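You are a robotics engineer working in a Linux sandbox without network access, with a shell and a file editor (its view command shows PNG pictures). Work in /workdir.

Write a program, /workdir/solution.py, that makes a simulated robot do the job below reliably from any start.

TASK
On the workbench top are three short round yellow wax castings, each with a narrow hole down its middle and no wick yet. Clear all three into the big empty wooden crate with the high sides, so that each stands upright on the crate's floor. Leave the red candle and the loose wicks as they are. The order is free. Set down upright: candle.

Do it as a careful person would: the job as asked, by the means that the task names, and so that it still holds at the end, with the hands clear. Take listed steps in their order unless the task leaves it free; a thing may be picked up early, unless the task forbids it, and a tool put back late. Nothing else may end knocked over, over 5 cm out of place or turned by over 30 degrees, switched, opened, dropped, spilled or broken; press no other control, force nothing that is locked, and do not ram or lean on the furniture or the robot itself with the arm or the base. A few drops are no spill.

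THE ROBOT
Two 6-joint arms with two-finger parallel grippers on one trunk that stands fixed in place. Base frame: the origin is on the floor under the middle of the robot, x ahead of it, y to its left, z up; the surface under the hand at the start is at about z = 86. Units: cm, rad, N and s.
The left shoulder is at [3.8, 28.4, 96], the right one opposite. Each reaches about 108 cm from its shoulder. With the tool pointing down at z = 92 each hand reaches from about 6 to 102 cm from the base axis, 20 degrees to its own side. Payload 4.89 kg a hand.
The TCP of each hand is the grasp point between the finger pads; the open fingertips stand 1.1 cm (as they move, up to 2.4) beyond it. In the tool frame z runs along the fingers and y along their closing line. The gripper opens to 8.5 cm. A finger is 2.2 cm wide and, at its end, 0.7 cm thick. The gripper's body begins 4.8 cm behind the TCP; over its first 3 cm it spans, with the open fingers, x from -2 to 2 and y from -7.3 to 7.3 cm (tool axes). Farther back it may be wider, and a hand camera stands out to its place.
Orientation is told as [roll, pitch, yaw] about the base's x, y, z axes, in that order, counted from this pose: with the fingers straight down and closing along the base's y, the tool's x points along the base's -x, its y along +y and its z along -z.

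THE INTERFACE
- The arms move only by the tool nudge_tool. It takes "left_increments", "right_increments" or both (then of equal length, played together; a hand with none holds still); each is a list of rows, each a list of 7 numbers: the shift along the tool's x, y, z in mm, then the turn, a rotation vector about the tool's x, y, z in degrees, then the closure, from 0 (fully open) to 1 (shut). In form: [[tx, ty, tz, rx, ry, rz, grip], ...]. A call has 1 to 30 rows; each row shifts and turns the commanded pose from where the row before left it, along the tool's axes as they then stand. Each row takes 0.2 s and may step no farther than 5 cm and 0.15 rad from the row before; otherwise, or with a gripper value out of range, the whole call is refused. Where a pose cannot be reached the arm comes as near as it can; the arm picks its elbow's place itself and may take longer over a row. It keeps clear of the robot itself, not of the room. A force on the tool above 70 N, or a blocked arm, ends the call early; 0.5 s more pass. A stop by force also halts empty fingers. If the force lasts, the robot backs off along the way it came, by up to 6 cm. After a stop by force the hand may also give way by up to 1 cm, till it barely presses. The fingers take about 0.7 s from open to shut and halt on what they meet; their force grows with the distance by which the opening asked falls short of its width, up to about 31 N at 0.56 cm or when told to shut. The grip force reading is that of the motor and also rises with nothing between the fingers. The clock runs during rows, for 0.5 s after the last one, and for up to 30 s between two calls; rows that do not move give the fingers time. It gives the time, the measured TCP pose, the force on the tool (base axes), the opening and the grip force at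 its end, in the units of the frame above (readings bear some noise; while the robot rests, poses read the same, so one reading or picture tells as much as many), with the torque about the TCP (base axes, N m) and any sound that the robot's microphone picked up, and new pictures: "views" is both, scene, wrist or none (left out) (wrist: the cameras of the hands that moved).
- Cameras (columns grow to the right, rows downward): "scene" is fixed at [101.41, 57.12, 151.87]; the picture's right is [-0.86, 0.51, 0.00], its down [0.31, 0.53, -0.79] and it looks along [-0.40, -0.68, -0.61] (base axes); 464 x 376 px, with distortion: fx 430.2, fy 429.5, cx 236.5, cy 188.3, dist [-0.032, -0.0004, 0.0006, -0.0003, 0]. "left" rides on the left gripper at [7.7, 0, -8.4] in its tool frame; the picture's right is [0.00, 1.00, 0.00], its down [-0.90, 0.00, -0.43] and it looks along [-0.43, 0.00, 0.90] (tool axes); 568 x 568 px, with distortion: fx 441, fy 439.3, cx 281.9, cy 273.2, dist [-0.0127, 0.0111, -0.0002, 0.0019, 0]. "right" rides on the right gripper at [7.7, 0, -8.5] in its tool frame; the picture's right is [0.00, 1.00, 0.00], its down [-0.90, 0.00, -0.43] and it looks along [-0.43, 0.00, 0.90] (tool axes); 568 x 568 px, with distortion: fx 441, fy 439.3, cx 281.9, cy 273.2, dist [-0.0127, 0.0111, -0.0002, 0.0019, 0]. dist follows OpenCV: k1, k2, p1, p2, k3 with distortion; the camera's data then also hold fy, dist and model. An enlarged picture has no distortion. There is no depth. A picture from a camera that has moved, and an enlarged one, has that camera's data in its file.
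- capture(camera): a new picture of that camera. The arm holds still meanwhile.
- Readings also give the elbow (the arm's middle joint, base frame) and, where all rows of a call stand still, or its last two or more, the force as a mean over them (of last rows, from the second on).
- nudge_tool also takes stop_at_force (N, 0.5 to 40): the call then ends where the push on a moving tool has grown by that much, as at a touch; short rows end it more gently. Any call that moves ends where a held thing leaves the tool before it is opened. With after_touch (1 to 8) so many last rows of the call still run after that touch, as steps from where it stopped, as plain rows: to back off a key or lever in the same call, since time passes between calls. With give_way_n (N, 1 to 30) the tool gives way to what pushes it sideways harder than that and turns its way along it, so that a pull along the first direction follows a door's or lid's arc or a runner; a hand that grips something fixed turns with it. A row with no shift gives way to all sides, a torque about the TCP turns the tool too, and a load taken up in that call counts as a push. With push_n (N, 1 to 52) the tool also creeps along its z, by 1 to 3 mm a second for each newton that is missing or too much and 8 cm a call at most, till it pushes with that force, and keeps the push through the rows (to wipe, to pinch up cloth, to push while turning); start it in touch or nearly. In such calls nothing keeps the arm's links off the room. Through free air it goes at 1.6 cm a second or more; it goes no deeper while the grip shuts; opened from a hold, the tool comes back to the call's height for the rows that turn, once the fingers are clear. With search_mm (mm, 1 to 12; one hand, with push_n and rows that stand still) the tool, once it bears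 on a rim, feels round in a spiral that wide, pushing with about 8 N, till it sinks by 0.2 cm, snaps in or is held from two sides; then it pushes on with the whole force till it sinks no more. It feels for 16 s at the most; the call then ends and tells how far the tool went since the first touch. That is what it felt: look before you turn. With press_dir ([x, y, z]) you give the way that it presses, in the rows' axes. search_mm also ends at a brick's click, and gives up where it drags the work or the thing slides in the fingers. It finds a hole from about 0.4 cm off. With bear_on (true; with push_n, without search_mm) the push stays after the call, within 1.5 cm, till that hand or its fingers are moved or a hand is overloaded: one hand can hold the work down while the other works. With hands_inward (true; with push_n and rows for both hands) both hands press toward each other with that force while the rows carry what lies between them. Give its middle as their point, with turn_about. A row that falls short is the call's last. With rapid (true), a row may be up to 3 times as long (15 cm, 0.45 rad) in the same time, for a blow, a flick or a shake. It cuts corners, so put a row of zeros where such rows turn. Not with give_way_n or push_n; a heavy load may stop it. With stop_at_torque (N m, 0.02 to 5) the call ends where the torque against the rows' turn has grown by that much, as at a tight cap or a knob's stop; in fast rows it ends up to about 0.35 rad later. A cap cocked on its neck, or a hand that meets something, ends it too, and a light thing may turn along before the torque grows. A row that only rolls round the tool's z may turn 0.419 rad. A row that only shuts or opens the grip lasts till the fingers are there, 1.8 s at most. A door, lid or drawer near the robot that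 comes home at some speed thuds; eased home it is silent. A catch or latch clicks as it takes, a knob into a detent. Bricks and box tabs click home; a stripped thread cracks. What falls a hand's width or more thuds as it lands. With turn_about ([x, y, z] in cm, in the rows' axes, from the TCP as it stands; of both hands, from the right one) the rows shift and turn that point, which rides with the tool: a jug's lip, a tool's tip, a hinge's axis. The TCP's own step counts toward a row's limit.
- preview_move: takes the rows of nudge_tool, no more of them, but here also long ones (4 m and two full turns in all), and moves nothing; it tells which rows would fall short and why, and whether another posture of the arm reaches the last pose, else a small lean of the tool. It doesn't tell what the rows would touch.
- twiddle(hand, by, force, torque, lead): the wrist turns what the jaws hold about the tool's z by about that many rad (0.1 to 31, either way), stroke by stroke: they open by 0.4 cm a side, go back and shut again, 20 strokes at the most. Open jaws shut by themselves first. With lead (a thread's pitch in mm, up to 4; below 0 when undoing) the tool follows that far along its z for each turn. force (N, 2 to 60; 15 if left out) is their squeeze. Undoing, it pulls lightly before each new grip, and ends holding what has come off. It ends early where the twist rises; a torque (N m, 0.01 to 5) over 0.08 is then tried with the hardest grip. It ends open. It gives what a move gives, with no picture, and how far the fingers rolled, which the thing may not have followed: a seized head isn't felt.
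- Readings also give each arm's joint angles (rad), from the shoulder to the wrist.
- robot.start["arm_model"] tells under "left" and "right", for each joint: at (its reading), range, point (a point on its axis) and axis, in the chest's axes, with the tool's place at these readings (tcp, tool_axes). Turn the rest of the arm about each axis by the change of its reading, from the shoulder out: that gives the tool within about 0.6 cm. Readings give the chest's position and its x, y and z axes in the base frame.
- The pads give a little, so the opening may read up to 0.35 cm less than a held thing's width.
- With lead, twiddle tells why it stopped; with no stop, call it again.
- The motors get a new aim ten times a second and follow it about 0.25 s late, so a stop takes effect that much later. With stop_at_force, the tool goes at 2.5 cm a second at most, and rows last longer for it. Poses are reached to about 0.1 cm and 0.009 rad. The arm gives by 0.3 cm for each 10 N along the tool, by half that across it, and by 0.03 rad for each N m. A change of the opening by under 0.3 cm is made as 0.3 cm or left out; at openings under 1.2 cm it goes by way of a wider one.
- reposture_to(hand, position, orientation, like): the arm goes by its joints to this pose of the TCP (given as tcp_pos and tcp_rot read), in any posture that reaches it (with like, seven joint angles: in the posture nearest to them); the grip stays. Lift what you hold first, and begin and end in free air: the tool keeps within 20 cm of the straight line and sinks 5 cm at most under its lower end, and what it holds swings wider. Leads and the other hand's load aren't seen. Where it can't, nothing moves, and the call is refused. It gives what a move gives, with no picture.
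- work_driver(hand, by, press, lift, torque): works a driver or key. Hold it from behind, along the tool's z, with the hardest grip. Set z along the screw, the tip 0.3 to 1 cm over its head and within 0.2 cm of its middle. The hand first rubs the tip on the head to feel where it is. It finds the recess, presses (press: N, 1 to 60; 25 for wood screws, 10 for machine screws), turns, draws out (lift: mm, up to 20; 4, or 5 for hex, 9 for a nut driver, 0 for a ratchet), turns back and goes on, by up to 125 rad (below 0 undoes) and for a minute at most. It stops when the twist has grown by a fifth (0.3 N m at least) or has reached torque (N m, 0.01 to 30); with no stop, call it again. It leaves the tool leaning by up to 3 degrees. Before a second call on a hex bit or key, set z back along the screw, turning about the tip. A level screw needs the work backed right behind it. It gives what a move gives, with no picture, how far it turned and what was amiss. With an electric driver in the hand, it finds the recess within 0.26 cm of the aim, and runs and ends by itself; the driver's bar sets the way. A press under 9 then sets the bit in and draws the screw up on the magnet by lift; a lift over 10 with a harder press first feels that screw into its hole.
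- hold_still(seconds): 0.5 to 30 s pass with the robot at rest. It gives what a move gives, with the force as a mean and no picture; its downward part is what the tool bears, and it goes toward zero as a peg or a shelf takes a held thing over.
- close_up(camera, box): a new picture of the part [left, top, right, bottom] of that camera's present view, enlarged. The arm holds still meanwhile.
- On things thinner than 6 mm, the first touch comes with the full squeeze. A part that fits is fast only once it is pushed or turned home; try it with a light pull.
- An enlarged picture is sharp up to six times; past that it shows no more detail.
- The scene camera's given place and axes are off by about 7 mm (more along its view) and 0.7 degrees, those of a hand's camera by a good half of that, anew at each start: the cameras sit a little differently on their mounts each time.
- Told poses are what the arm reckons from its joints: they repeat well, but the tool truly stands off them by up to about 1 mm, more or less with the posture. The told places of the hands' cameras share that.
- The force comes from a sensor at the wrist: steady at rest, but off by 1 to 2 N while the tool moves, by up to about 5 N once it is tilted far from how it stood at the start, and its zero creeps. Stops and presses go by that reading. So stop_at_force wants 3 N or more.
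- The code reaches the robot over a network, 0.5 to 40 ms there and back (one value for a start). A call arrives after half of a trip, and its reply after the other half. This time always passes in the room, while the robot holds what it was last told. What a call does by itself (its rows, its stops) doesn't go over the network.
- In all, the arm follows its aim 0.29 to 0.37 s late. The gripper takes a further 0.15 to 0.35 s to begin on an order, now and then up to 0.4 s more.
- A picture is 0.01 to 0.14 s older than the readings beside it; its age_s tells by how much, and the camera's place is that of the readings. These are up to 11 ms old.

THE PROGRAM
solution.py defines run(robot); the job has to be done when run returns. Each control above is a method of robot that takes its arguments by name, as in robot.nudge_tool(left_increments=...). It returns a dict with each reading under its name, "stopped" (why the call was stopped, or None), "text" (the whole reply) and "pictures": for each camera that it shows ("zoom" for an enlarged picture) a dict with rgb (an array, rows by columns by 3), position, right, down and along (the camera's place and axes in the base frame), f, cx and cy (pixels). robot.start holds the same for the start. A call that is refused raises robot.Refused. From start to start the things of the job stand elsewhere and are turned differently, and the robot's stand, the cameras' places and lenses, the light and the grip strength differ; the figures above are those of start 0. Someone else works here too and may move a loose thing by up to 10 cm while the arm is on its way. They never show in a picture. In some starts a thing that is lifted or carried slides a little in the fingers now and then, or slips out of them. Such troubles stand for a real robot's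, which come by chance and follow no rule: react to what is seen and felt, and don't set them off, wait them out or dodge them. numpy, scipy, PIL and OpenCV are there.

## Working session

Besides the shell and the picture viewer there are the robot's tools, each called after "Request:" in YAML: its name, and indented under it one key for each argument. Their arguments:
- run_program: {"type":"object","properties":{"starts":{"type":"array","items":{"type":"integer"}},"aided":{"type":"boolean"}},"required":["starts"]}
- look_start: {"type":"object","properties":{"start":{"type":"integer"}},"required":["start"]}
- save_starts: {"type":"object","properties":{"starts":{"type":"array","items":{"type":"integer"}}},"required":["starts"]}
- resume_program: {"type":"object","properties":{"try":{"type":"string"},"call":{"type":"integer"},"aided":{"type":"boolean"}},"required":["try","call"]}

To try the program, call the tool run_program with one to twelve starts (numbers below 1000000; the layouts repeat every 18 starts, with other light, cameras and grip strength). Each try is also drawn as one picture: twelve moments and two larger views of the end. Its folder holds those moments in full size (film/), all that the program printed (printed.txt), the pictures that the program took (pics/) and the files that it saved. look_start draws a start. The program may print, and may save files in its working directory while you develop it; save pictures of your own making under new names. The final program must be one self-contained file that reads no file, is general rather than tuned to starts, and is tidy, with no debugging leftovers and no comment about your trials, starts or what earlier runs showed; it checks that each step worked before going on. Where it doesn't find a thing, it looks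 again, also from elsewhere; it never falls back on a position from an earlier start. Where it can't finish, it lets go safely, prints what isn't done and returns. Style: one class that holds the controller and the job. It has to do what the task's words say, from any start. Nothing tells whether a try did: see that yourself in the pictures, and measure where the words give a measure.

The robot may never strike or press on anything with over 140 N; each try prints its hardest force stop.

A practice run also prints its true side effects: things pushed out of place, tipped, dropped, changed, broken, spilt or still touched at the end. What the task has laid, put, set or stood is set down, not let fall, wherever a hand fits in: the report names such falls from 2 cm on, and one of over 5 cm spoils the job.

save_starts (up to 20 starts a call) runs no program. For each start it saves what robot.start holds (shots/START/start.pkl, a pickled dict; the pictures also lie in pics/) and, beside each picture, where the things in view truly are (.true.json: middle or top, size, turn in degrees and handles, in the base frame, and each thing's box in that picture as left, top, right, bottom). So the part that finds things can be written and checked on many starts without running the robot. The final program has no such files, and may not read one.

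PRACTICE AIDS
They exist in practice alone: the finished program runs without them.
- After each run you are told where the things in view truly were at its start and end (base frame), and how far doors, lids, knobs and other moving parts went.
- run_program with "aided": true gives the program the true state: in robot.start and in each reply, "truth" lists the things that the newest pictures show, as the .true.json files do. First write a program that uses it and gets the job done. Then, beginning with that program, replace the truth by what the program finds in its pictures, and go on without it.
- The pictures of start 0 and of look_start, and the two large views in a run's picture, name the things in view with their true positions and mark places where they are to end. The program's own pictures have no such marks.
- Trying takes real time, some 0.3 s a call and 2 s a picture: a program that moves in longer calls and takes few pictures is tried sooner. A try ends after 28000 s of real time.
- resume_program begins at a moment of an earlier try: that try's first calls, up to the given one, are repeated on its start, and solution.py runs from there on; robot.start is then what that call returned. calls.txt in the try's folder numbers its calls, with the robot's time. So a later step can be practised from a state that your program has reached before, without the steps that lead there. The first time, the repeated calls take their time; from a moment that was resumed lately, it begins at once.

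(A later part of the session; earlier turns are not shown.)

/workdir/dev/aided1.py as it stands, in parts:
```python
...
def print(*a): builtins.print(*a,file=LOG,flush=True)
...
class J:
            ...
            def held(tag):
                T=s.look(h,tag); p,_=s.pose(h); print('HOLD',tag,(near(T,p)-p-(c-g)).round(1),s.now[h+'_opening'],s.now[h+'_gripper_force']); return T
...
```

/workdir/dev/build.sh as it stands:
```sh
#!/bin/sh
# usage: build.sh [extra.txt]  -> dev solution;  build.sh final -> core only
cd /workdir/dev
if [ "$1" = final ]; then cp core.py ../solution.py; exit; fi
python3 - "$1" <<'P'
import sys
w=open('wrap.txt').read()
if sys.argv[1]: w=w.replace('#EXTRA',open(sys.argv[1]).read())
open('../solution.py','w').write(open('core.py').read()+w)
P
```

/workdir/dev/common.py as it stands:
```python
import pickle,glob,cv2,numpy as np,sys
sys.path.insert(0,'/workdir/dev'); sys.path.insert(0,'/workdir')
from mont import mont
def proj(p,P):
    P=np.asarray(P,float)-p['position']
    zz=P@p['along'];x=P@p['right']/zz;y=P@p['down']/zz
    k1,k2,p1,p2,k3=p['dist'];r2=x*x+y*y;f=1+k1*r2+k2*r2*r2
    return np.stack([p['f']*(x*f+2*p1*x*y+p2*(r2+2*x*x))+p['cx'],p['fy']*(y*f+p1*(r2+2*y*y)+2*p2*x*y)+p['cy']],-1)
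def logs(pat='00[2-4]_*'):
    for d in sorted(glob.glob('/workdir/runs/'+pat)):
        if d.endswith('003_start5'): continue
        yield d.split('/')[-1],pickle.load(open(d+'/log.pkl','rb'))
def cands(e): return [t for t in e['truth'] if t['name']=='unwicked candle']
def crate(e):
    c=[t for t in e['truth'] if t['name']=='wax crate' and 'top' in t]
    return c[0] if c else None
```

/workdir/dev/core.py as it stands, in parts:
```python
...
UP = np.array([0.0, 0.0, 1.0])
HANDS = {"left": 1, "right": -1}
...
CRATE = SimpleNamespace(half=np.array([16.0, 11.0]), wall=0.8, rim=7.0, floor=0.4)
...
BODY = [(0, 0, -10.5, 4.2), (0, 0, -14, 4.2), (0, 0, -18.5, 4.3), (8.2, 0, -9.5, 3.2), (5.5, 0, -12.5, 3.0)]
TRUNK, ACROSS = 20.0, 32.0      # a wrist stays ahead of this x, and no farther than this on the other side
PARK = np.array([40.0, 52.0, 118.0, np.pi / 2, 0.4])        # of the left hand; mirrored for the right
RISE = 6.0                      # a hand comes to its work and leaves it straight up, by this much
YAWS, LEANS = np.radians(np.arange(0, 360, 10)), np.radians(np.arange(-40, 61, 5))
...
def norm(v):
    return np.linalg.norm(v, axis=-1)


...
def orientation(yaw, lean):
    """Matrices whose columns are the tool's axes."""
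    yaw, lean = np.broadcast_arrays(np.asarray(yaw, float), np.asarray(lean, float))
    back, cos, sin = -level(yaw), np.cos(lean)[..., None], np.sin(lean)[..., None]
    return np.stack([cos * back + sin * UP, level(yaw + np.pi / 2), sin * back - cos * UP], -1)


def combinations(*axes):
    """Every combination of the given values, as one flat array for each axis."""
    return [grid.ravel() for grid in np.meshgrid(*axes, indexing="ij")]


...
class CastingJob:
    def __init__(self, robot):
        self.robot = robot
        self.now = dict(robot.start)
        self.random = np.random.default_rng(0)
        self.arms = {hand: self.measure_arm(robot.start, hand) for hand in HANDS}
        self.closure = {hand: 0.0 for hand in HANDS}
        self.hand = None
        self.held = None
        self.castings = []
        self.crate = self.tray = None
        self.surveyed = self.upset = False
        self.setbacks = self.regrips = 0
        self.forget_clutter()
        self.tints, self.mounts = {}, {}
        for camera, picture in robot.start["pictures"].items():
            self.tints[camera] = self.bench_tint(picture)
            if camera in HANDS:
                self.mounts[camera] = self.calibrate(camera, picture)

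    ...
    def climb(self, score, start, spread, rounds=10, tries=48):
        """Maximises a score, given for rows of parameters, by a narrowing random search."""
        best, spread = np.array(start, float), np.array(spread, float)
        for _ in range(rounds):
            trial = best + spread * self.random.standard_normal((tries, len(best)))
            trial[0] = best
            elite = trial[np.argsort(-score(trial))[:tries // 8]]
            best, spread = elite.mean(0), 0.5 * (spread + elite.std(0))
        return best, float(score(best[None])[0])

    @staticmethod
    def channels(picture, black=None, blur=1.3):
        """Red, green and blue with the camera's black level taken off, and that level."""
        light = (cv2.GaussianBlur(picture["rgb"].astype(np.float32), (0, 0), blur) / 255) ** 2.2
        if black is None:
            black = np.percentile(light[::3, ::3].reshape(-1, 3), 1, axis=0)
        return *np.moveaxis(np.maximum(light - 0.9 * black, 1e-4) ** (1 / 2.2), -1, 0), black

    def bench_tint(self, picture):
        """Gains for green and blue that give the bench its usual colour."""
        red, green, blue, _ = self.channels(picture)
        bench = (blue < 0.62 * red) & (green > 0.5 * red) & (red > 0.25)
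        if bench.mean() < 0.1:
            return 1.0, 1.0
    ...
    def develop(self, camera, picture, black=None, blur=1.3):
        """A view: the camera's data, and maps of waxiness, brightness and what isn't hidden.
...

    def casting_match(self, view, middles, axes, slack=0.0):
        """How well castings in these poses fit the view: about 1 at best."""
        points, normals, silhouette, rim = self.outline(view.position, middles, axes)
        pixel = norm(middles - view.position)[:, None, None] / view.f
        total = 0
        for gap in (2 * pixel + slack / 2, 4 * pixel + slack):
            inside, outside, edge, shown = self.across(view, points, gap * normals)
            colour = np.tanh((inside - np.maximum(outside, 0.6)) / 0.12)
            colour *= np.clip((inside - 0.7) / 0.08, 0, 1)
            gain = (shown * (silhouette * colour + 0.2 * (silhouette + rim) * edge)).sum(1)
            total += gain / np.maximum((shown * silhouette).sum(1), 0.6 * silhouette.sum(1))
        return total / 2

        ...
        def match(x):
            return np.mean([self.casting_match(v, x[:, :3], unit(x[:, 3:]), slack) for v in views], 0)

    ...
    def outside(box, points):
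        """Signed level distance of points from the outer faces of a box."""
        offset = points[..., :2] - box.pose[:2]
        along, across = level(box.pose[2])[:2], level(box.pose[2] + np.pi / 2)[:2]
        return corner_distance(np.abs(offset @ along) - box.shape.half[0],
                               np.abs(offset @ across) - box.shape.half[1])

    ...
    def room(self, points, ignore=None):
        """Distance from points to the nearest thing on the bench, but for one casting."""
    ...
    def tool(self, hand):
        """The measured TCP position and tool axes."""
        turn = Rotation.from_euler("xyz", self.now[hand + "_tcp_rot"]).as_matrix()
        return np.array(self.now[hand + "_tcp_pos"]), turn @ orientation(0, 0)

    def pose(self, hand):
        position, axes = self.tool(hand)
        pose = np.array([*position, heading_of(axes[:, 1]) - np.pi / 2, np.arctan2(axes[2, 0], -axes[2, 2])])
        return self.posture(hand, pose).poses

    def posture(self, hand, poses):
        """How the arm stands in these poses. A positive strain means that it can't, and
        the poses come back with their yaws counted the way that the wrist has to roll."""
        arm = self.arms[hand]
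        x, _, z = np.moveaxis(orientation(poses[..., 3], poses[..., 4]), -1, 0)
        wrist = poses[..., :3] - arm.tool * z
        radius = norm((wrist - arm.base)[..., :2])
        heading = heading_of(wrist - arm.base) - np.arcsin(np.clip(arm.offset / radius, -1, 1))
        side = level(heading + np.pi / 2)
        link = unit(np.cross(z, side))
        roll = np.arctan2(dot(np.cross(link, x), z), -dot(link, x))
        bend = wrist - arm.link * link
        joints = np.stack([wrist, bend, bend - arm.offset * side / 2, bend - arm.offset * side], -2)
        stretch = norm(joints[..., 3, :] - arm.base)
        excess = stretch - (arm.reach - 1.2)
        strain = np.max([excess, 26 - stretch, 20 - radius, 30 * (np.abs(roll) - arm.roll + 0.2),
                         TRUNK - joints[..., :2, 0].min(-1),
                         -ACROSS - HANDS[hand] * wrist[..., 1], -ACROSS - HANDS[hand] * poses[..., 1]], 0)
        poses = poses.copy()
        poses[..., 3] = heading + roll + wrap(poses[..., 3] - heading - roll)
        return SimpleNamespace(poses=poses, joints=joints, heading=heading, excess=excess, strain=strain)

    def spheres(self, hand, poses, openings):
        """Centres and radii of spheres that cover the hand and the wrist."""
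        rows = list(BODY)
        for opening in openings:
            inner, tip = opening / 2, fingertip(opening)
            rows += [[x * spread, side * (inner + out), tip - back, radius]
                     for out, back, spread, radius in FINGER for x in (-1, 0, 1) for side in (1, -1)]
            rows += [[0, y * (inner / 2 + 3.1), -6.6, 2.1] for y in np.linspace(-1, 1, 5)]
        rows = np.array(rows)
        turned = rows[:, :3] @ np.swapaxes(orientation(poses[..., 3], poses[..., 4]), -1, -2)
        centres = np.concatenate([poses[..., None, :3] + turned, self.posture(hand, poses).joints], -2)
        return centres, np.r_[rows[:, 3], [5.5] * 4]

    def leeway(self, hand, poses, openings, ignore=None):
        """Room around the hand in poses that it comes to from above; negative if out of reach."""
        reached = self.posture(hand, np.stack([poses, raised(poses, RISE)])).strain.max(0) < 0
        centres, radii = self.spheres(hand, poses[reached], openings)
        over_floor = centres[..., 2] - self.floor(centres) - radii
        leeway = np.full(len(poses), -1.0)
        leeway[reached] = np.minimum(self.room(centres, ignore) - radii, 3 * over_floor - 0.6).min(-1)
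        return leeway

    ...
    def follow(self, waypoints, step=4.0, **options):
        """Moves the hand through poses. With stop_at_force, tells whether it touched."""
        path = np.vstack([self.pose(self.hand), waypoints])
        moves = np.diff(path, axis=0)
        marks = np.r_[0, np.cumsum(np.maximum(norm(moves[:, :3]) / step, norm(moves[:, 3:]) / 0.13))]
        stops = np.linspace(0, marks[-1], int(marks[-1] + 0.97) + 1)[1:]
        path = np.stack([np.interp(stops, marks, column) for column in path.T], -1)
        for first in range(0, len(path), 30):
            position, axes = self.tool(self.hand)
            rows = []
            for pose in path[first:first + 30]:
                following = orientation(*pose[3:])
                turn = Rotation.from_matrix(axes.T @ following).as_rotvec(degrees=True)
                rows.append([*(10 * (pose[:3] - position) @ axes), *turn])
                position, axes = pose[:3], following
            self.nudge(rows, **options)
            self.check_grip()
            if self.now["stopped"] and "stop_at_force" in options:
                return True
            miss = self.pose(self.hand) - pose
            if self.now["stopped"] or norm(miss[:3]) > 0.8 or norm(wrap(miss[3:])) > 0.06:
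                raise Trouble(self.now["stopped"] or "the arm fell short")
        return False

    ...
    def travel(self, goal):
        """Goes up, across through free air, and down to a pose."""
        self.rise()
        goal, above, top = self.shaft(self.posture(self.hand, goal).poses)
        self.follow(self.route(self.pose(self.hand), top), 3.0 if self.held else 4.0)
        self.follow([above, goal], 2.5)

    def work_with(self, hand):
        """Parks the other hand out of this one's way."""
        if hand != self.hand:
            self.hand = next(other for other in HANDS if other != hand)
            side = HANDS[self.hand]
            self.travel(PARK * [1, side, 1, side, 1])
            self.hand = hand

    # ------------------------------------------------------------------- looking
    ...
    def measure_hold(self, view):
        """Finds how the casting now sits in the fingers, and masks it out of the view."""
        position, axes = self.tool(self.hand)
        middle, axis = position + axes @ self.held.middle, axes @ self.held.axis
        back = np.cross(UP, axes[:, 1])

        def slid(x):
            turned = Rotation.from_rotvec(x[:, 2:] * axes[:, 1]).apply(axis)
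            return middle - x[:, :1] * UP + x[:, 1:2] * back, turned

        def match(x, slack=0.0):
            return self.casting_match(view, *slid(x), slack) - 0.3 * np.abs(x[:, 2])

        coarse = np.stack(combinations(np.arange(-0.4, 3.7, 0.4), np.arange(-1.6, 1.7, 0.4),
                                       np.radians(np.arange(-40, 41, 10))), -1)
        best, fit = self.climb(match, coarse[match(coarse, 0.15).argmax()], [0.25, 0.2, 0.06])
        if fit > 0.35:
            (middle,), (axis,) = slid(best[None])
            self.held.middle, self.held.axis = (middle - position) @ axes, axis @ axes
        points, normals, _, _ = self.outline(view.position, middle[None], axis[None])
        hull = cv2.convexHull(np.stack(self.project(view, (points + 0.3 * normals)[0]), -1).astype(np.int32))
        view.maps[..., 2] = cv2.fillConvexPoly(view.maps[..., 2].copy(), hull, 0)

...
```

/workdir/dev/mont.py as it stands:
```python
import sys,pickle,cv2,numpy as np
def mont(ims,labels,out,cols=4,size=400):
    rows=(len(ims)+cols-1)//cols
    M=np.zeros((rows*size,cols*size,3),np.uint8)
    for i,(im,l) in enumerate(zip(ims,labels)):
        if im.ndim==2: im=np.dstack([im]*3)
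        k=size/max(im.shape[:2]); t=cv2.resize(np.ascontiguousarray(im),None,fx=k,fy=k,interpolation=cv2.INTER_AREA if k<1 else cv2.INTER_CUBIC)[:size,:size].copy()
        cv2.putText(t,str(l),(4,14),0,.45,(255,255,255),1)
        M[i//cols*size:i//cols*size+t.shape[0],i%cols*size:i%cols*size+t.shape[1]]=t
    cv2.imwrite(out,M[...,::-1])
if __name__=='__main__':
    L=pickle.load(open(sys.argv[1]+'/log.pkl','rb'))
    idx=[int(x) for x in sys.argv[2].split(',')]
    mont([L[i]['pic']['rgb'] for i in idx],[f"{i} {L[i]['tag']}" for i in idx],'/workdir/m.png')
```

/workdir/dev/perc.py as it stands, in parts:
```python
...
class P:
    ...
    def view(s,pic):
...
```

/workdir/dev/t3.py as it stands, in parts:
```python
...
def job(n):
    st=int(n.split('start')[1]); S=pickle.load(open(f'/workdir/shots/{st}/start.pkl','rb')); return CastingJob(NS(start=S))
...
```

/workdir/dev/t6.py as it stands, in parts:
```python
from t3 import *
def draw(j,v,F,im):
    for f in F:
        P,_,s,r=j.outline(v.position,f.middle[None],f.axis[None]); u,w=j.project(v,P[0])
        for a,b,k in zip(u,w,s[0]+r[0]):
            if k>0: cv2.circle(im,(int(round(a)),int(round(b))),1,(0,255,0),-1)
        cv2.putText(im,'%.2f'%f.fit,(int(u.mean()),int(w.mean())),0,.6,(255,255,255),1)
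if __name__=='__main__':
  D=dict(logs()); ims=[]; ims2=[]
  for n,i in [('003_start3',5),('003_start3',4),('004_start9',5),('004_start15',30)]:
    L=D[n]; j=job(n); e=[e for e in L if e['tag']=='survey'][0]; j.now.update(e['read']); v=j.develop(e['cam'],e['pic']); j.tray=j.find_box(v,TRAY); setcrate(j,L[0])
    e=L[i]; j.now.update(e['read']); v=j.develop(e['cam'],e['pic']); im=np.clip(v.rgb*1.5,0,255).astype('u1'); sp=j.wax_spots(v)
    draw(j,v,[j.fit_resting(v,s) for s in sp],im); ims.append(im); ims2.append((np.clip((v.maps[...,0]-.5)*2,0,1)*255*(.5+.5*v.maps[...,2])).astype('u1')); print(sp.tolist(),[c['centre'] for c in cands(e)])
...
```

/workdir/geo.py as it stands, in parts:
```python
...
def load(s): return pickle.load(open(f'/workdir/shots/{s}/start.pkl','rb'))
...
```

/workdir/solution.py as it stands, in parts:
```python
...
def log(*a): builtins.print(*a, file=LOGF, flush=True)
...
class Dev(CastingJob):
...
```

```bash
cd /workdir/dev; cat > v.py <<'E'
# usage: v.py RUN idx,idx,... [size]
from common import *
L=pickle.load(open('/workdir/runs/'+sys.argv[1]+'/log.pkl','rb')); I=[int(x) for x in sys.argv[2].split(',')]
mont([np.clip(L[i]['pic']['rgb']*1.4,0,255).astype('u1') for i in I],[f"{i} {L[i]['tag']}" for i in I],'/workdir/m.png',4,int(sys.argv[3]) if len(sys.argv)>3 else 380)
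E
python3 - <<'E'
from common import *
A=pickle.load(open('/workdir/runs/006_start0/log.pkl','rb')); B=pickle.load(open('/workdir/runs/006_start8/log.pkl','rb'))
E=[A[6],A[7],A[8],A[11],B[6],B[7],B[10],B[62]]
mont([np.clip(e['pic']['rgb']*1.4,0,255).astype('u1') for e in E],['0:6','0:7','0:8','0:11','8:6','8:7','8:10','8:62'],'/workdir/m.png',4,380)
E
sed -n '/DELIVER/,/PRINT/p' ../runs/006_start8/log.txt | head -16 | grep "go\|jaws" | cut -c1-150; grep "PRINT" ../runs/006_start0/log.txt | head -3; grep -n "left the" ../runs/006_start[08]/log.txt | cut -c1-200
```

```text
  go left [91.9, 8.2, 100.9, 120.0, 30.0] at [91.9, 8.2, 100.8, 120.0, 30.0] F [0.5, -1.0, -0.9] op 3.67   t 28.3
  go left [91.9, 8.2, 104.7, 120.0, 30.0] at [92.0, 8.3, 104.7, 120.0, 30.0] F [-0.4, -1.4, -0.8] op 3.67   t 29.6
  go left [91.7, 8.4, 104.5, 120.0, 35.0] at [91.7, 8.3, 104.5, 120.0, 35.0] F [-0.1, -1.0, -1.3] op 3.67   t 30.5
  go left [91.7, 8.4, 97.4, 120.0, 35.0] at [91.8, 8.4, 97.4, 120.0, 35.0] F [0.1, -1.6, -0.6] op 3.67   t 31.7
  go left [91.7, 8.4, 92.4, 120.0, 35.0] at [91.8, 8.4, 92.4, 120.0, 35.0] F [-0.2, -1.3, -1.0] op 3.67   t 35.8
  go left [91.7, 8.4, 92.4, 120.0, 35.0] at [91.6, 8.4, 92.4, 120.0, 35.0] F [-0.2, -2.2, -0.8] op 3.67   t 36.9
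  go left [91.7, 8.4, 92.4, 120.0, 35.0] at [91.8, 8.4, 92.5, 120.0, 35.0] F [0.2, -1.7, -0.5] op 3.67   t 38.0
  go right [91.4, -4.2, 100.8, -140.0, 30.0] at [91.4, -4.1, 100.7, -140.0, 30.0] F [-1.0, 0.0, -0.8] op 3.71   t 193.0
PRINT Looking again: the casting did not come to rest on the floor.
PRINT Looking again: the casting did not come to rest on the floor.
PRINT Looking again: the crate was not found.
../runs/006_start0/log.txt:216:  go left [58.9, -16.9, 115.4, 70.0, 20.0] at [57.3, 25.2, 112.2, 110.0, 20.0] F [0.1, 0.7, -0.9] op 0.94 stopped in row 10 (left hand): the held thing left the tool; th
../runs/006_start0/log.txt:219:  go left [57.3, 25.2, 112.2, 110.0, 20.0] at [57.3, 25.2, 112.2, 110.0, 20.0] F [0.1, 0.7, -0.9] op 0.94 stopped in row 10 (left hand): the held thing left the tool; th
../runs/006_start0/log.txt:312:  go right [94.9, -0.7, 100.8, -130.0, 35.0] at [94.9, -0.6, 100.8, -130.0, 35.0] F [1.0, -1.6, -1.4] op 0.0 stopped in row 4 (right hand): the held thing left the tool;
../runs/006_start0/log.txt:315:  go right [94.9, -0.6, 100.8, -130.0, 35.0] at [94.9, -0.6, 100.8, -130.0, 35.0] F [1.0, -1.6, -1.4] op 0.0 stopped in row 4 (right hand): the held thing left the tool;
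../runs/006_start8/log.txt:112:  go left [64.1, -20.7, 115.4, 120.0, 20.0] at [64.0, -20.6, 115.4, 120.0, 20.0] F [-0.5, -0.7, -0.4] op 0.0 stopped in row 1 (left hand): the held thing left the tool; 
../runs/006_start8/log.txt:115:  go left [64.0, -20.6, 115.4, 120.0, 20.0] at [64.0, -20.6, 115.4, 120.0, 20.0] F [-0.5, -0.7, -0.4] op 0.0 stopped in row 1 (left hand): the held thing left the tool; 
../runs/006_start8/log.txt:383:  go right [43.0, -10.9, 100.9, 70.0, 30.0] at [43.0, -10.8, 100.9, 70.0, 30.0] F [0.8, 0.3, -0.5] op 2.65 stopped in row 4 (right hand): the held thing left the tool; t
../runs/006_start8/log.txt:386:  go right [43.0, -10.8, 100.9, 70.0, 30.0] at [43.0, -10.8, 100.9, 70.0, 30.0] F [0.8, 0.3, -0.5] op 2.65 stopped in row 4 (right hand): the held thing left the tool; t
../runs/006_start8/log.txt:590:  go right [68.1, -24.6, 115.4, 120.0, 20.0] at [68.6, -23.4, 114.9, 124.0, 19.0] F [0.9, -0.1, -0.5] op 0.2 stopped in row 6 (right hand): the held thing left the tool;
../runs/006_start8/log.txt:593:  go right [68.6, -23.4, 114.9, 124.0, 19.0] at [68.6, -23.4, 114.9, 124.0, 19.0] F [0.9, -0.1, -0.5] op 0.2 stopped in row 6 (right hand): the held thing left the tool;
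```

View /workdir/m.png

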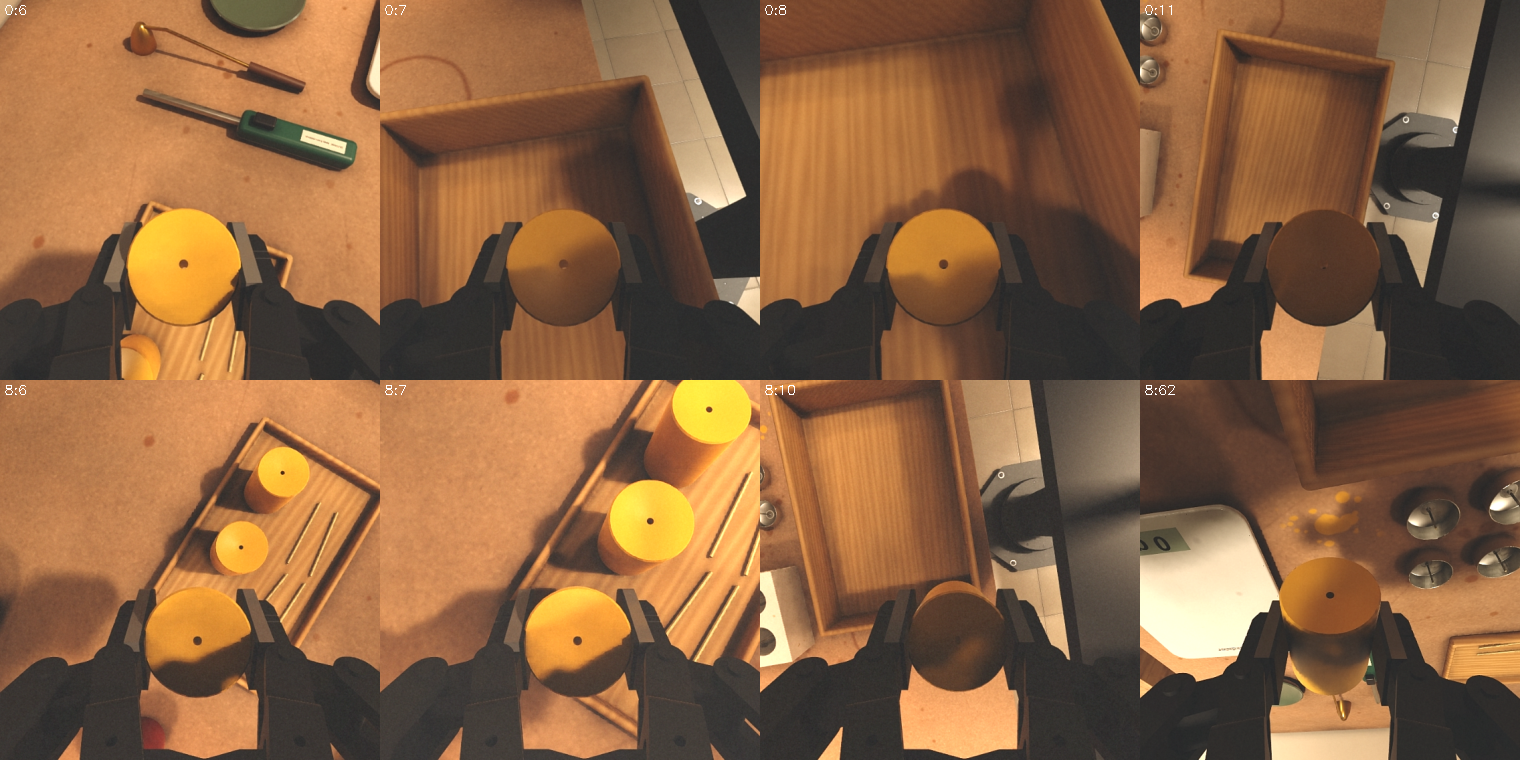

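```bash
cd /workdir/dev; cat > x_block.txt <<'E'
def _run(s):
    s.hand='right'
    try: s.travel(PARK*[1,-1,1,-1,1])
    except Trouble as t: builtins.print(t)
    builtins.print(s.now['text'][:900])
    s.hand='left'
    for p in ([62,12,118,np.radians(75),np.radians(115)],[70,12,118,np.radians(110),np.radians(120)]):
        try: s.follow([s.posture('left',np.array(p,float)).poses])
        except Trouble as t: builtins.print(t)
        s.now.update(s.robot.capture(camera='left')); s.develop('left',s.now['pictures']['left'])
Dev.run=_run
E
sed -i 's/\[62,12,118,np.radians(75),np.radians(115)\],\[70,12,118,np.radians(110),np.radians(120)\]/[60,5,118,np.radians(75),np.radians(85)],[60,5,122,np.radians(75),np.radians(125)]/' x_block.txt; ./build.sh x_block.txt
cat > t10.py <<'E'
from t3 import *
from t6 import draw
A=pickle.load(open('/workdir/runs/006_start0/log.pkl','rb')); B=pickle.load(open('/workdir/runs/006_start8/log.pkl','rb')); ims=[];ims2=[]
for st,e,lean in(('0',A[7],45),('0',A[11],45),('8',B[6],30),('8',B[10],30)):
    j=job('start'+st); j.now.update(e['read']); h=j.hand=e['cam']; v=j.develop(h,e['pic']); R=orientation(0,np.radians(lean))
    j.held=NS(middle=np.array([0,0,.42])-.9*R[2],axis=R[2]); ims2.append((np.clip((v.maps[...,0]-.5)*2,0,1)*255*(.5+.5*v.maps[...,2])+40*(1-v.maps[...,2])).astype('u1'))
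    p,X=j.tool(h); m0,a0=p+X@j.held.middle,X@j.held.axis; f0=j.casting_match(v,m0[None],a0[None])[0]; j.measure_hold(j.develop(h,e['pic'])); m,a=p+X@j.held.middle,X@j.held.axis
    im=np.clip(v.rgb*1.5,0,255).astype('u1'); draw(j,v,[NS(middle=m,axis=a,fit=j.casting_match(v,m[None],a[None])[0])],im); ims.append(im); print(f0,j.held)
mont(ims+ims2,range(8),'/workdir/m.png',4,380)
E
python3 t10.py
```

```text
0.45957118076457026 namespace(middle=array([-1.99857237, -0.00389989,  3.58704203]), axis=array([ 7.05115380e-01, -2.63663317e-17, -7.09092589e-01]))
0.5369650983376975 namespace(middle=array([-7.54595693e-01,  3.59091952e-04,  1.21670499e+00]), axis=array([ 7.17705913e-01, -3.05609235e-17, -6.96346338e-01]))
0.4925333303052339 namespace(middle=array([-2.35597493e+00,  3.56884893e-16,  4.48671067e+00]), axis=array([ 5.21843711e-01, -5.10140066e-18, -8.53041114e-01]))
0.15679128883666268 namespace(middle=array([-0.86822375,  0.00444845,  2.0547282 ]), axis=array([ 3.54697519e-01, -3.46261828e-17, -9.34981107e-01]))
```

View /workdir/m.png

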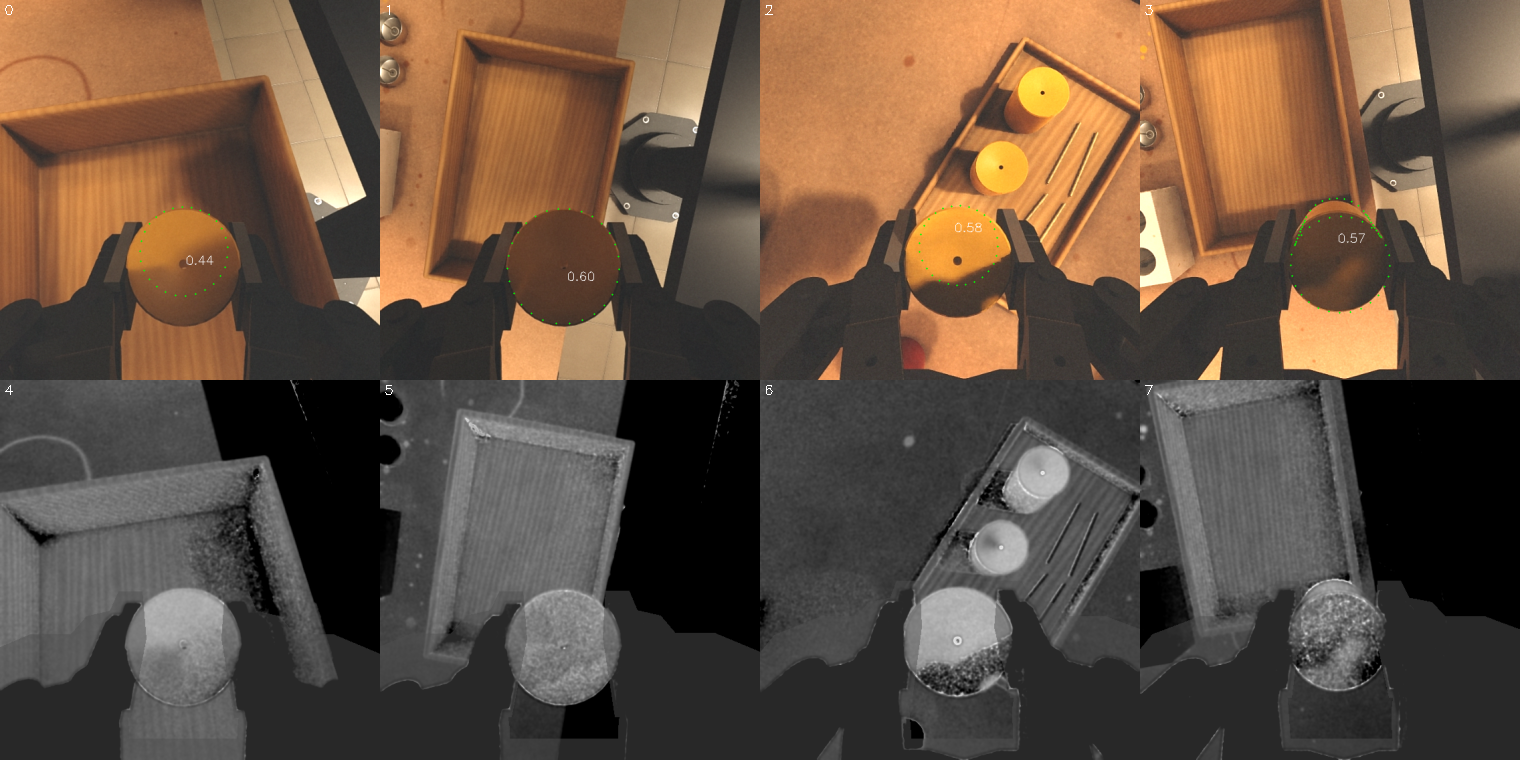

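Request:
run_program:
  starts: [5]
  aided: true

```text
start 5: the program ran to its end; ended at 10 s after 6 calls; force stops 0; side effects: none; picture: runs/007_start5/film.png
truly, at the start (base frame, cm): unwicked candle middle [81.8, 3.0, 89.0], turned -90.0 degrees; wax crate top [32.2, -14.6, 86.3], turned -95.0 degrees; unwicked candle middle [81.4, -2.6, 89.0], turned -59.0 degrees; unwicked candle middle [82.5, -11.8, 89.0], turned 3.0 degrees; kitchen scale middle [58.0, -40.0, 86.9], turned -93.0 degrees; wicked tealight cup middle [58.1, -17.3, 87.3], turned -90.0 degrees; nail middle [52.7, 5.8, 90.2], turned -90.0 degrees; long gas lighter middle [79.5, -25.0, 87.0], turned -90.0 degrees; lighter trigger middle [77.8, -25.0, 88.4], slid to -0.0 (shut 0.0, open 0.5); wicked tealight cup middle [51.9, -17.3, 87.3], turned -90.0 degrees; nail middle [52.7, 0.2, 90.2], turned -90.0 degrees; nail middle [58.3, 5.8, 90.2], turned -90.0 degrees; kitchen scale tare button middle [49.1, -45.1, 87.9], slid to -0.0 (shut 0.0, open 0.2); silicone candle mould middle [55.5, 3.0, 89.4], turned -90.0 degrees; nail middle [58.3, 0.2, 90.2], turned -90.0 degrees; wicked tealight cup middle [57.7, -11.5, 87.3], turned -90.0 degrees
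truly, at the end (base frame, cm): unwicked candle middle [81.8, 3.0, 89.0], turned -90.0 degrees; unwicked candle middle [81.4, -2.6, 89.0], turned -59.0 degrees; unwicked candle middle [82.5, -11.8, 89.0], turned 3.0 degrees; nail middle [58.3, 5.8, 90.2], turned -90.0 degrees; nail middle [58.3, 0.2, 90.2], turned -90.0 degrees; kitchen scale tare button middle [49.1, -45.1, 87.9], slid to -0.0 (shut 0.0, open 0.2); silicone candle mould middle [55.5, 3.0, 89.4], turned -90.0 degrees; kitchen scale middle [58.0, -40.0, 86.9], turned -93.0 degrees; waxed wick middle [74.8, -0.5, 86.5], turned -4.0 degrees; wicked tealight cup middle [57.7, -11.5, 87.3], turned -90.0 degrees; waxed wick middle [76.8, -0.5, 86.5], turned -9.0 degrees; wicked tealight cup middle [51.5, -11.5, 87.3], turned -90.0 degrees; red candle middle [80.0, 15.0, 89.2], turned -90.0 degrees; waxed wick middle [74.8, -7.5, 86.5], turned 6.0 degrees; waxed wick middle [76.8, -7.5, 86.5], turned 1.0 degrees; wooden tray middle [79.0, -4.0, 86.7], turned -92.0 degrees
truly, parts that move: lighter trigger slides from 0 (shut) to 5 (open) mm: -0 at the start, -0 to -0 on the way, -0 at the end; kitchen scale tare button slides from 0 (shut) to 2 (open) mm: -0 at the start, -0 to -0 on the way, -0 at the end; first mould cavity slides from 0 (shut) to 0 (open) mm: -0 at the start, -0 to -0 on the way, -0 at the end; second mould cavity slides from 0 (shut) to 0 (open) mm: -0 at the start, -0 to -0 on the way, -0 at the end; third mould cavity slides from 0 (shut) to 0 (open) mm: -0 at the start, -0 to -0 on the way, -0 at the end; fourth mould cavity slides from 0 (shut) to 0 (open) mm: -0 at the start, -0 to -0 on the way, -0 at the end
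clock: 4.3
left_tcp_pos: [46.38, 10.06, 117.88]
left_tcp_rot: [0.0, 0.0, 0.0]
left_contact_force: [-0.1, 0.1, -0.1]
left_ft_torque: [-0.01, -0.01, -0.01]
left_opening: 8.52
left_gripper_force: 0.1
left_joint angles: [0.407, 0.016, 0.0, 1.463, 1.478, 1.569, 0.405]
left_elbow: [6.39, 41.1, 138.49]
right_tcp_pos: [39.96, -52.0, 117.89]
right_tcp_rot: [-0.002, 0.401, -1.569]
right_contact_force: [0.8, -0.7, 0.5]
right_ft_torque: [0.09, 0.15, 0.08]
right_opening: 8.52
right_gripper_force: 0.0
right_joint angles: [-0.869, -0.271, 0.0, 1.679, 1.094, 1.318, 0.66]
right_elbow: [-0.8, -32.89, 136.9]
right joints allow a turn about the tool's z of: [2.269, -3.665]
chest position: [0.02, -0.01, 96.01]
chest axes: [[1.0, 0.0, 0.0], [0.0, 1.0, 0.0], [0.0, 0.0, 1.0]]
```

```bash
cd /workdir/dev; python3 v.py 007_start5 0,1 500; cat ../runs/007_start5/log.txt | cut -c1-200; ls ../runs/006_start5/film | head -20; head -5 ../runs/006_start5/calls.txt
```

```text
  go right [61.2, -30.5, 111.4, 0.0, 0.0] at [61.2, -30.5, 111.4, 0.0, 0.0] F [0.0, 0.0, 0.0] op 8.52   t 0.0
  go right [40.0, -52.0, 118.0, -90.0, 23.0] at [40.0, -52.0, 118.1, -90.0, 23.0] F [1.1, -1.1, 0.8] op 8.52   t 3.4
  go right [40.0, -52.0, 118.0, -90.0, 23.0] at [40.0, -52.0, 117.9, -90.0, 23.0] F [0.8, -0.7, 0.5] op 8.52   t 4.3
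  go left [60.0, 5.0, 118.0, 75.0, 85.0] at [60.0, 5.0, 118.0, 75.0, 85.0] F [-2.7, 2.9, -2.8] op 8.52   t 8.1
  go left [60.0, 5.0, 122.0, 75.0, 125.0] at [60.1, 4.9, 122.0, 75.0, 125.0] F [-2.8, 3.9, -2.9] op 8.52   t 10.0
END clock 10.0 cpu 0
00_0s.png
01_18s.png
02_37s.png
03_55s.png
04_73s.png
05_92s.png
06_103s.png
07_123s.png
08_147s.png
09_175s.png
10_210s.png
11_238s.png
1 2.9 s nudge_tool
2 6.2 s nudge_tool
3 7.0 s nudge_tool
4 7.0 s capture
5 9.5 s nudge_tool
```

View /workdir/m.png

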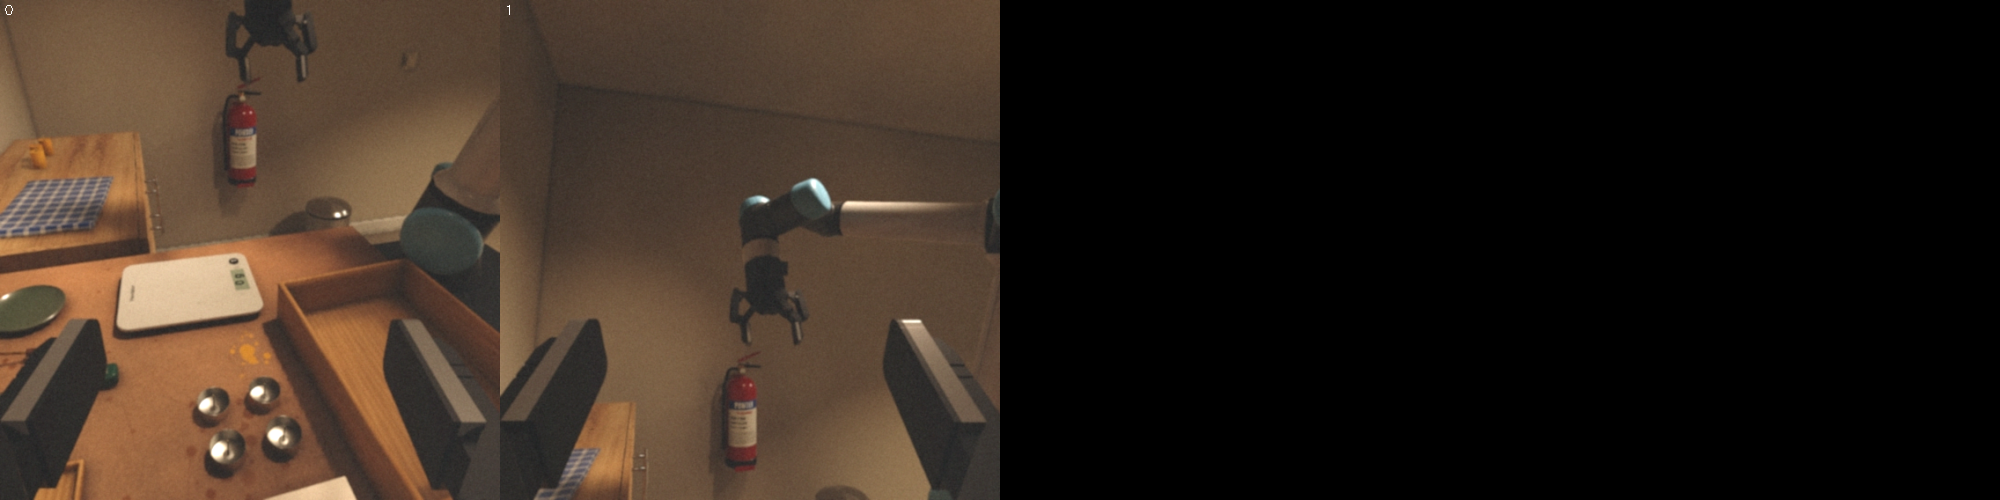

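```bash
cd /workdir/dev; grep "LOOK" ../runs/006_start5/log.txt | head -3 | cut -c1-200; python3 - <<'E'
from t3 import *
import json,glob
# shoulder end (17 cm along the shoulder axis) against each layout's crate, by how far the arm is swung outward
for st in range(18):
    T=sum((json.load(open(f)) if isinstance(json.load(open(f)),list) else json.load(open(f)).get('things',[]) for f in glob.glob(f'/workdir/shots/{st}/pics/*.true.json')),[])
    c=[t for t in T if t['name']=='wax crate']
    if not c: print(st,'crate not in the start views'); continue
    c=c[0]; box=NS(shape=CRATE,pose=np.array([*(c.get('top') or c['centre'])[:2],np.radians(c['yaw'])]))
    h=np.radians([0,10,15,20,27,35,50]); d=np.min([CastingJob.outside(box,np.c_[6+17*np.sin(h),s*(42-17*np.cos(h))]) for s in(1,-1)],0)
    print(st,box.pose[:2],c['yaw'],d.round(1))
E
```

```text
 LOOK 0 []  [([32.6, -14.7], 87, [1.17, 0.59])]
 LOOK 1 [([81.0, -2.6, 89.0], [0.0, 0.0, 1.0], 'K', '*'), ([81.4, 2.9, 89.0], [0.0, 0.0, 1.0], 'K', '*')]  [([32.6, -14.7], 87, [1.17, 0.59]), ([78.4, -4.4], 88, [1.26, 0.84])]
 LOOK 2 [([81.2, -2.5, 89.0], [0.0, 0.0, 1.0], 'K', '*'), ([81.6, 3.3, 89.0], [0.0, 0.0, 1.0], 'K', '*'), ([82.3, -11.8, 89.0], [0.0, 0.0, 1.0], 'K', '*')]  [([32.6, -14.7], 87, [1.17, 0.59]), ([79.0,
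0 [44.3  4.1] 90.0 [27.7 24.9 23.5 22.3 20.7 19.3 18. ]
1 [41. -9.] -91.0 [23.7 20.8 19.3 17.9 16.1 14.3 12.4]
2 [36.5 -4.5] -1.0 [17.3 15.2 14.3 13.7 13.4 13.6 15.9]
3 crate not in the start views
4 [ 39. -15.] -90.0 [22.  19.  17.6 16.2 14.3 12.2  9. ]
5 [ 32.2 -14.6] -95.0 [14.2 11.2  9.8  8.3  6.3  4.2  1.7]
6 crate not in the start views
7 [44.  0.] -90.0 [28.5 25.8 24.5 23.4 22.1 21.1 20.6]
8 [43.6 -4.3] -91.0 [26.8 23.9 22.6 21.3 19.8 18.4 17.2]
9 [32.6 -4.2] 90.0 [16.3 13.6 12.4 11.4 10.3  9.8 11.2]
10 [ 41.9 -17.9] -91.0 [24.8 21.8 20.4 18.9 17.  15.  11.6]
11 [39.8 -5.6] 91.0 [23.3 20.4 19.1 17.8 16.2 14.7 13.7]
12 [41.8  0.6] 87.0 [26.1 23.5 22.3 21.4 20.2 19.3 18.8]
13 [44.  5.] -90.0 [27.3 24.4 23.1 21.8 20.2 18.6 17.2]
14 [36.2 -4.8] 79.0 [17.6 15.  13.9 13.  12.1 11.7 13.1]
15 [43.9 16.5] -97.0 [27.7 24.8 23.4 22.  20.2 18.3 15.5]
16 [ 34.9 -17. ] 94.0 [18.4 15.5 14.  12.7 10.8  8.9  5.8]
17 [35.9 14.5] -84.0 [17.6 14.7 13.2 11.7  9.8  7.6  4.6]
```

```bash
cd /workdir/dev; cat > ed.py <<'E'
def edit(pairs,f='/workdir/dev/core.py'):
    s=open(f).read()
    for a,b in pairs:
        assert s.count(a)==1,(s.count(a),a)
        s=s.replace(a,b)
    open(f,'w').write(s)
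def swap(a,b,new,f='/workdir/dev/core.py'):
    s=open(f).read(); i=s.index(a); k=s.index(b,i); open(f,'w').write(s[:i]+new+s[k:])
E
python3 - <<'E'
from ed import *
edit([
('''TRUNK, ACROSS = 20.0, 32.0      # a wrist stays ahead of this x, and no farther than this on the other side
PARK = np.array([40.0, 52.0, 118.0, np.pi / 2, 0.4])        # of the left hand; mirrored for the right
''','''SHOULDER, SHOULDER_RADIUS = 17.0, 7.0       # its housing stands out sideways, lower than the crate's rim
TRUNK = 17.5                    # the robot's own parts end behind this x, and the things on the bench begin
ACROSS = 34.0                   # the parked arm is farther out than this
PARK = np.array([68.0, 44.0, 118.0, 0.0, 0.0])      # of the left hand; mirrored for the right
'''),
('''        strain = np.max([excess, 26 - stretch, 20 - radius, 30 * (np.abs(roll) - arm.roll + 0.2),
                         TRUNK - joints[..., :2, 0].min(-1),
                         -ACROSS - HANDS[hand] * wrist[..., 1], -ACROSS - HANDS[hand] * poses[..., 1]], 0)
''','''        shoulder = arm.base + np.copysign(SHOULDER, arm.offset) * side
        shoulder_room = self.outside(self.crate, shoulder) if self.crate else TRUNK - shoulder[..., 0]
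        strain = np.max([excess, 26 - stretch, 20 - radius, 30 * (np.abs(roll) - arm.roll + 0.2),
                         SHOULDER_RADIUS - shoulder_room, 6 - self.from_robot(hand, wrist),
                         6 - self.from_robot(hand, bend), 6 - self.from_robot(hand, poses)], 0)
'''),
('''    def spheres(self, hand, poses, openings):''','''    @staticmethod
    def from_robot(hand, points):
        """Distance of points on one arm from the trunk and from the other, parked arm."""
        return np.minimum(points[..., 0] - TRUNK, ACROSS + HANDS[hand] * points[..., 1])

    def spheres(self, hand, poses, openings):'''),
('''        leeway = np.full(len(poses), -1.0)
        leeway[reached] = np.minimum(self.room(centres, ignore) - radii, 3 * over_floor - 0.6).min(-1)
''','''        room = self.room(centres, ignore)
        room[:, :-2] = np.minimum(room, self.from_robot(hand, centres))[:, :-2]
        leeway = np.full(len(poses), -1.0)
        leeway[reached] = np.minimum(room - radii, 3 * over_floor - 0.6).min(-1)
'''),
('norm(moves[:, 3:]) / 0.13))]','norm(moves[:, 3:]) / 0.125))]'),
('int(marks[-1] + 0.97)','int(marks[-1] + 0.9)'),
('''        if hand != self.hand:
            self.hand = next(other for other in HANDS if other != hand)
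            side = HANDS[self.hand]
            self.travel(PARK * [1, side, 1, side, 1])
            self.hand = hand
''','''        other = next(other for other in HANDS if other != hand)
        if self.parked != other:
            self.hand, self.parked = other, None
            self.travel(PARK * [1, HANDS[other], 1, 1, 1])
        self.hand, self.parked = hand, other
'''),
('''        self.hand = None
''','''        self.hand = self.parked = None
'''),
('''    def casting_match(self, view, middles, axes, slack=0.0):
        """How well castings in these poses fit the view: about 1 at best."""''','''    def casting_match(self, view, middles, axes, slack=0.0, edges=0.2):
        """How well castings in these poses fit the view, by colour and by edges: about 1 at best."""'''),
('''(silhouette * colour + 0.2 * (silhouette + rim) * edge)''','''((1.2 - edges) * silhouette * colour + edges * (silhouette + rim) * edge)'''),
('''            return self.casting_match(view, *slid(x), slack) - 0.3 * np.abs(x[:, 2])
''','''            change = 0.02 * np.abs(x[:, 0]) + 0.2 * np.abs(x[:, 2])
            return self.casting_match(unmasked, *slid(x), slack, 0.7) - change
'''),
('''        back = np.cross(UP, axes[:, 1])
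''','''        back = np.cross(UP, axes[:, 1])
        unmasked = SimpleNamespace(**{**vars(view), "maps": np.maximum(view.maps, np.float32([0, -9, 1]))})
'''),
('''        coarse = np.stack(combinations(np.arange(-0.4, 3.7, 0.4), np.arange(-1.6, 1.7, 0.4),
                                       np.radians(np.arange(-40, 41, 10))), -1)
        best, fit = self.climb(match, coarse[match(coarse, 0.15).argmax()], [0.25, 0.2, 0.06])
''','''        coarse = np.stack(combinations(np.arange(-0.6, 3.7, 0.3), np.arange(-1.6, 1.7, 0.2),
                                       np.radians(np.arange(-32, 33, 8))), -1)
        starts = [np.zeros(3), *coarse[np.argsort(-match(coarse, 0.12))[:3]]]
        best, fit = max((self.climb(match, start, [0.2, 0.12, 0.05]) for start in starts), key=lambda c: c[1])
'''),
])
E
cat > t11.py <<'E'
from t3 import *
from multiprocessing import Pool
def one(a):
    n,L=a; j=job(n); out=[]
    for i,e in enumerate(L):
        if e['cam']=='scene': continue
        j.now.update(e['read']); h=j.hand=e['cam']
        if not 3.2<j.now[h+'_opening']<4.2: continue
        p,X=j.tool(h); c=min(cands(e),key=lambda c:norm(c['centre']-p)); c0=np.array(c['centre'])
        if norm(c0-p)>6: continue
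        if e['tag']=='gripped': nominal=(c0-p)@X*[1,0,1]; continue
        j.held=NS(middle=nominal,axis=X[2]); j.measure_hold(j.develop(h,e['pic'])); m=p+X@j.held.middle
        out.append([*(m-c0),np.degrees(np.arccos((X@j.held.axis)[2])),c['tilt'],p[2]-c0[2]])
    return n,np.array(out)
with Pool(2) as P:
    for n,o in P.map(one,list(logs())): print(n,len(o),'dz',o[:,2].min().round(2),o[:,2].max().round(2),'dxy',norm(o[:,:2]).max().round(2),'tilt err',np.abs(o[:,3]-o[:,4]).max().round(),'slid',o[o[:,5]>2][:,[5,2,3,4]].round(1).tolist()[:3])
E
python3 t11.py; python3 t10.py
```

```text
002_start0 7 dz -0.06 2.18 dxy 0.78 tilt err 23.0 slid [[3.8, 2.2, 0.1, 0.0], [4.7, -0.0, 0.5, 2.0], [4.0, 0.0, 1.2, 0.0]]
003_start1 15 dz -0.04 0.21 dxy 0.14 tilt err 1.0 slid []
003_start2 15 dz -0.11 0.29 dxy 0.11 tilt err 1.0 slid []
003_start3 15 dz -0.12 0.2 dxy 0.18 tilt err 3.0 slid []
003_start4 15 dz -0.05 0.23 dxy 0.22 tilt err 3.0 slid []
003_start6 7 dz -0.18 0.09 dxy 0.12 tilt err 4.0 slid [[4.6, -0.2, 0.8, 2.0], [4.6, 0.0, 5.0, 1.0]]
004_start0 12 dz -0.13 0.34 dxy 1.02 tilt err 24.0 slid []
004_start10 12 dz 0.03 0.2 dxy 0.74 tilt err 21.0 slid []
004_start12 12 dz -0.8 0.04 dxy 0.86 tilt err 21.0 slid [[2.2, -0.3, 5.0, 4.0], [2.2, -0.4, 6.2, 5.0], [2.3, 0.0, 2.9, 4.0]]
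004_start15 12 dz -0.35 0.24 dxy 0.66 tilt err 24.0 slid [[2.3, -0.2, 6.5, 6.0], [2.4, 0.0, 5.3, 5.0]]
004_start6 12 dz -0.06 0.33 dxy 0.91 tilt err 24.0 slid [[2.5, 0.3, 21.9, 1.0], [2.8, 0.3, 0.1, 1.0], [2.8, 0.3, 0.0, 1.0]]
004_start7 12 dz -0.15 0.35 dxy 0.76 tilt err 22.0 slid []
004_start8 12 dz 0.05 0.28 dxy 0.75 tilt err 21.0 slid []
004_start9 12 dz -0.1 0.22 dxy 0.7 tilt err 20.0 slid []
0.45957118076457026 namespace(middle=array([-7.59470685e-01,  1.28376509e-04,  8.05646339e-01]), axis=array([ 7.90680036e-01, -2.53600682e-17, -6.12229598e-01]))
0.5369650983376975 namespace(middle=array([-8.66632114e-01, -1.53520865e-04,  8.85689072e-01]), axis=array([ 8.01291719e-01, -1.26916276e-17, -5.98273834e-01]))
0.4925333303052339 namespace(middle=array([-1.07330530e+00, -9.05886318e-16,  7.15316814e-01]), axis=array([ 7.69041338e-01, -6.92781782e-18, -6.39199047e-01]))
0.15679128883666268 namespace(middle=array([-1.82526912e-01, -6.05208984e-05,  1.28304943e+00]), axis=array([ 4.57925652e-01, -2.83281375e-17, -8.88990493e-01]))
```

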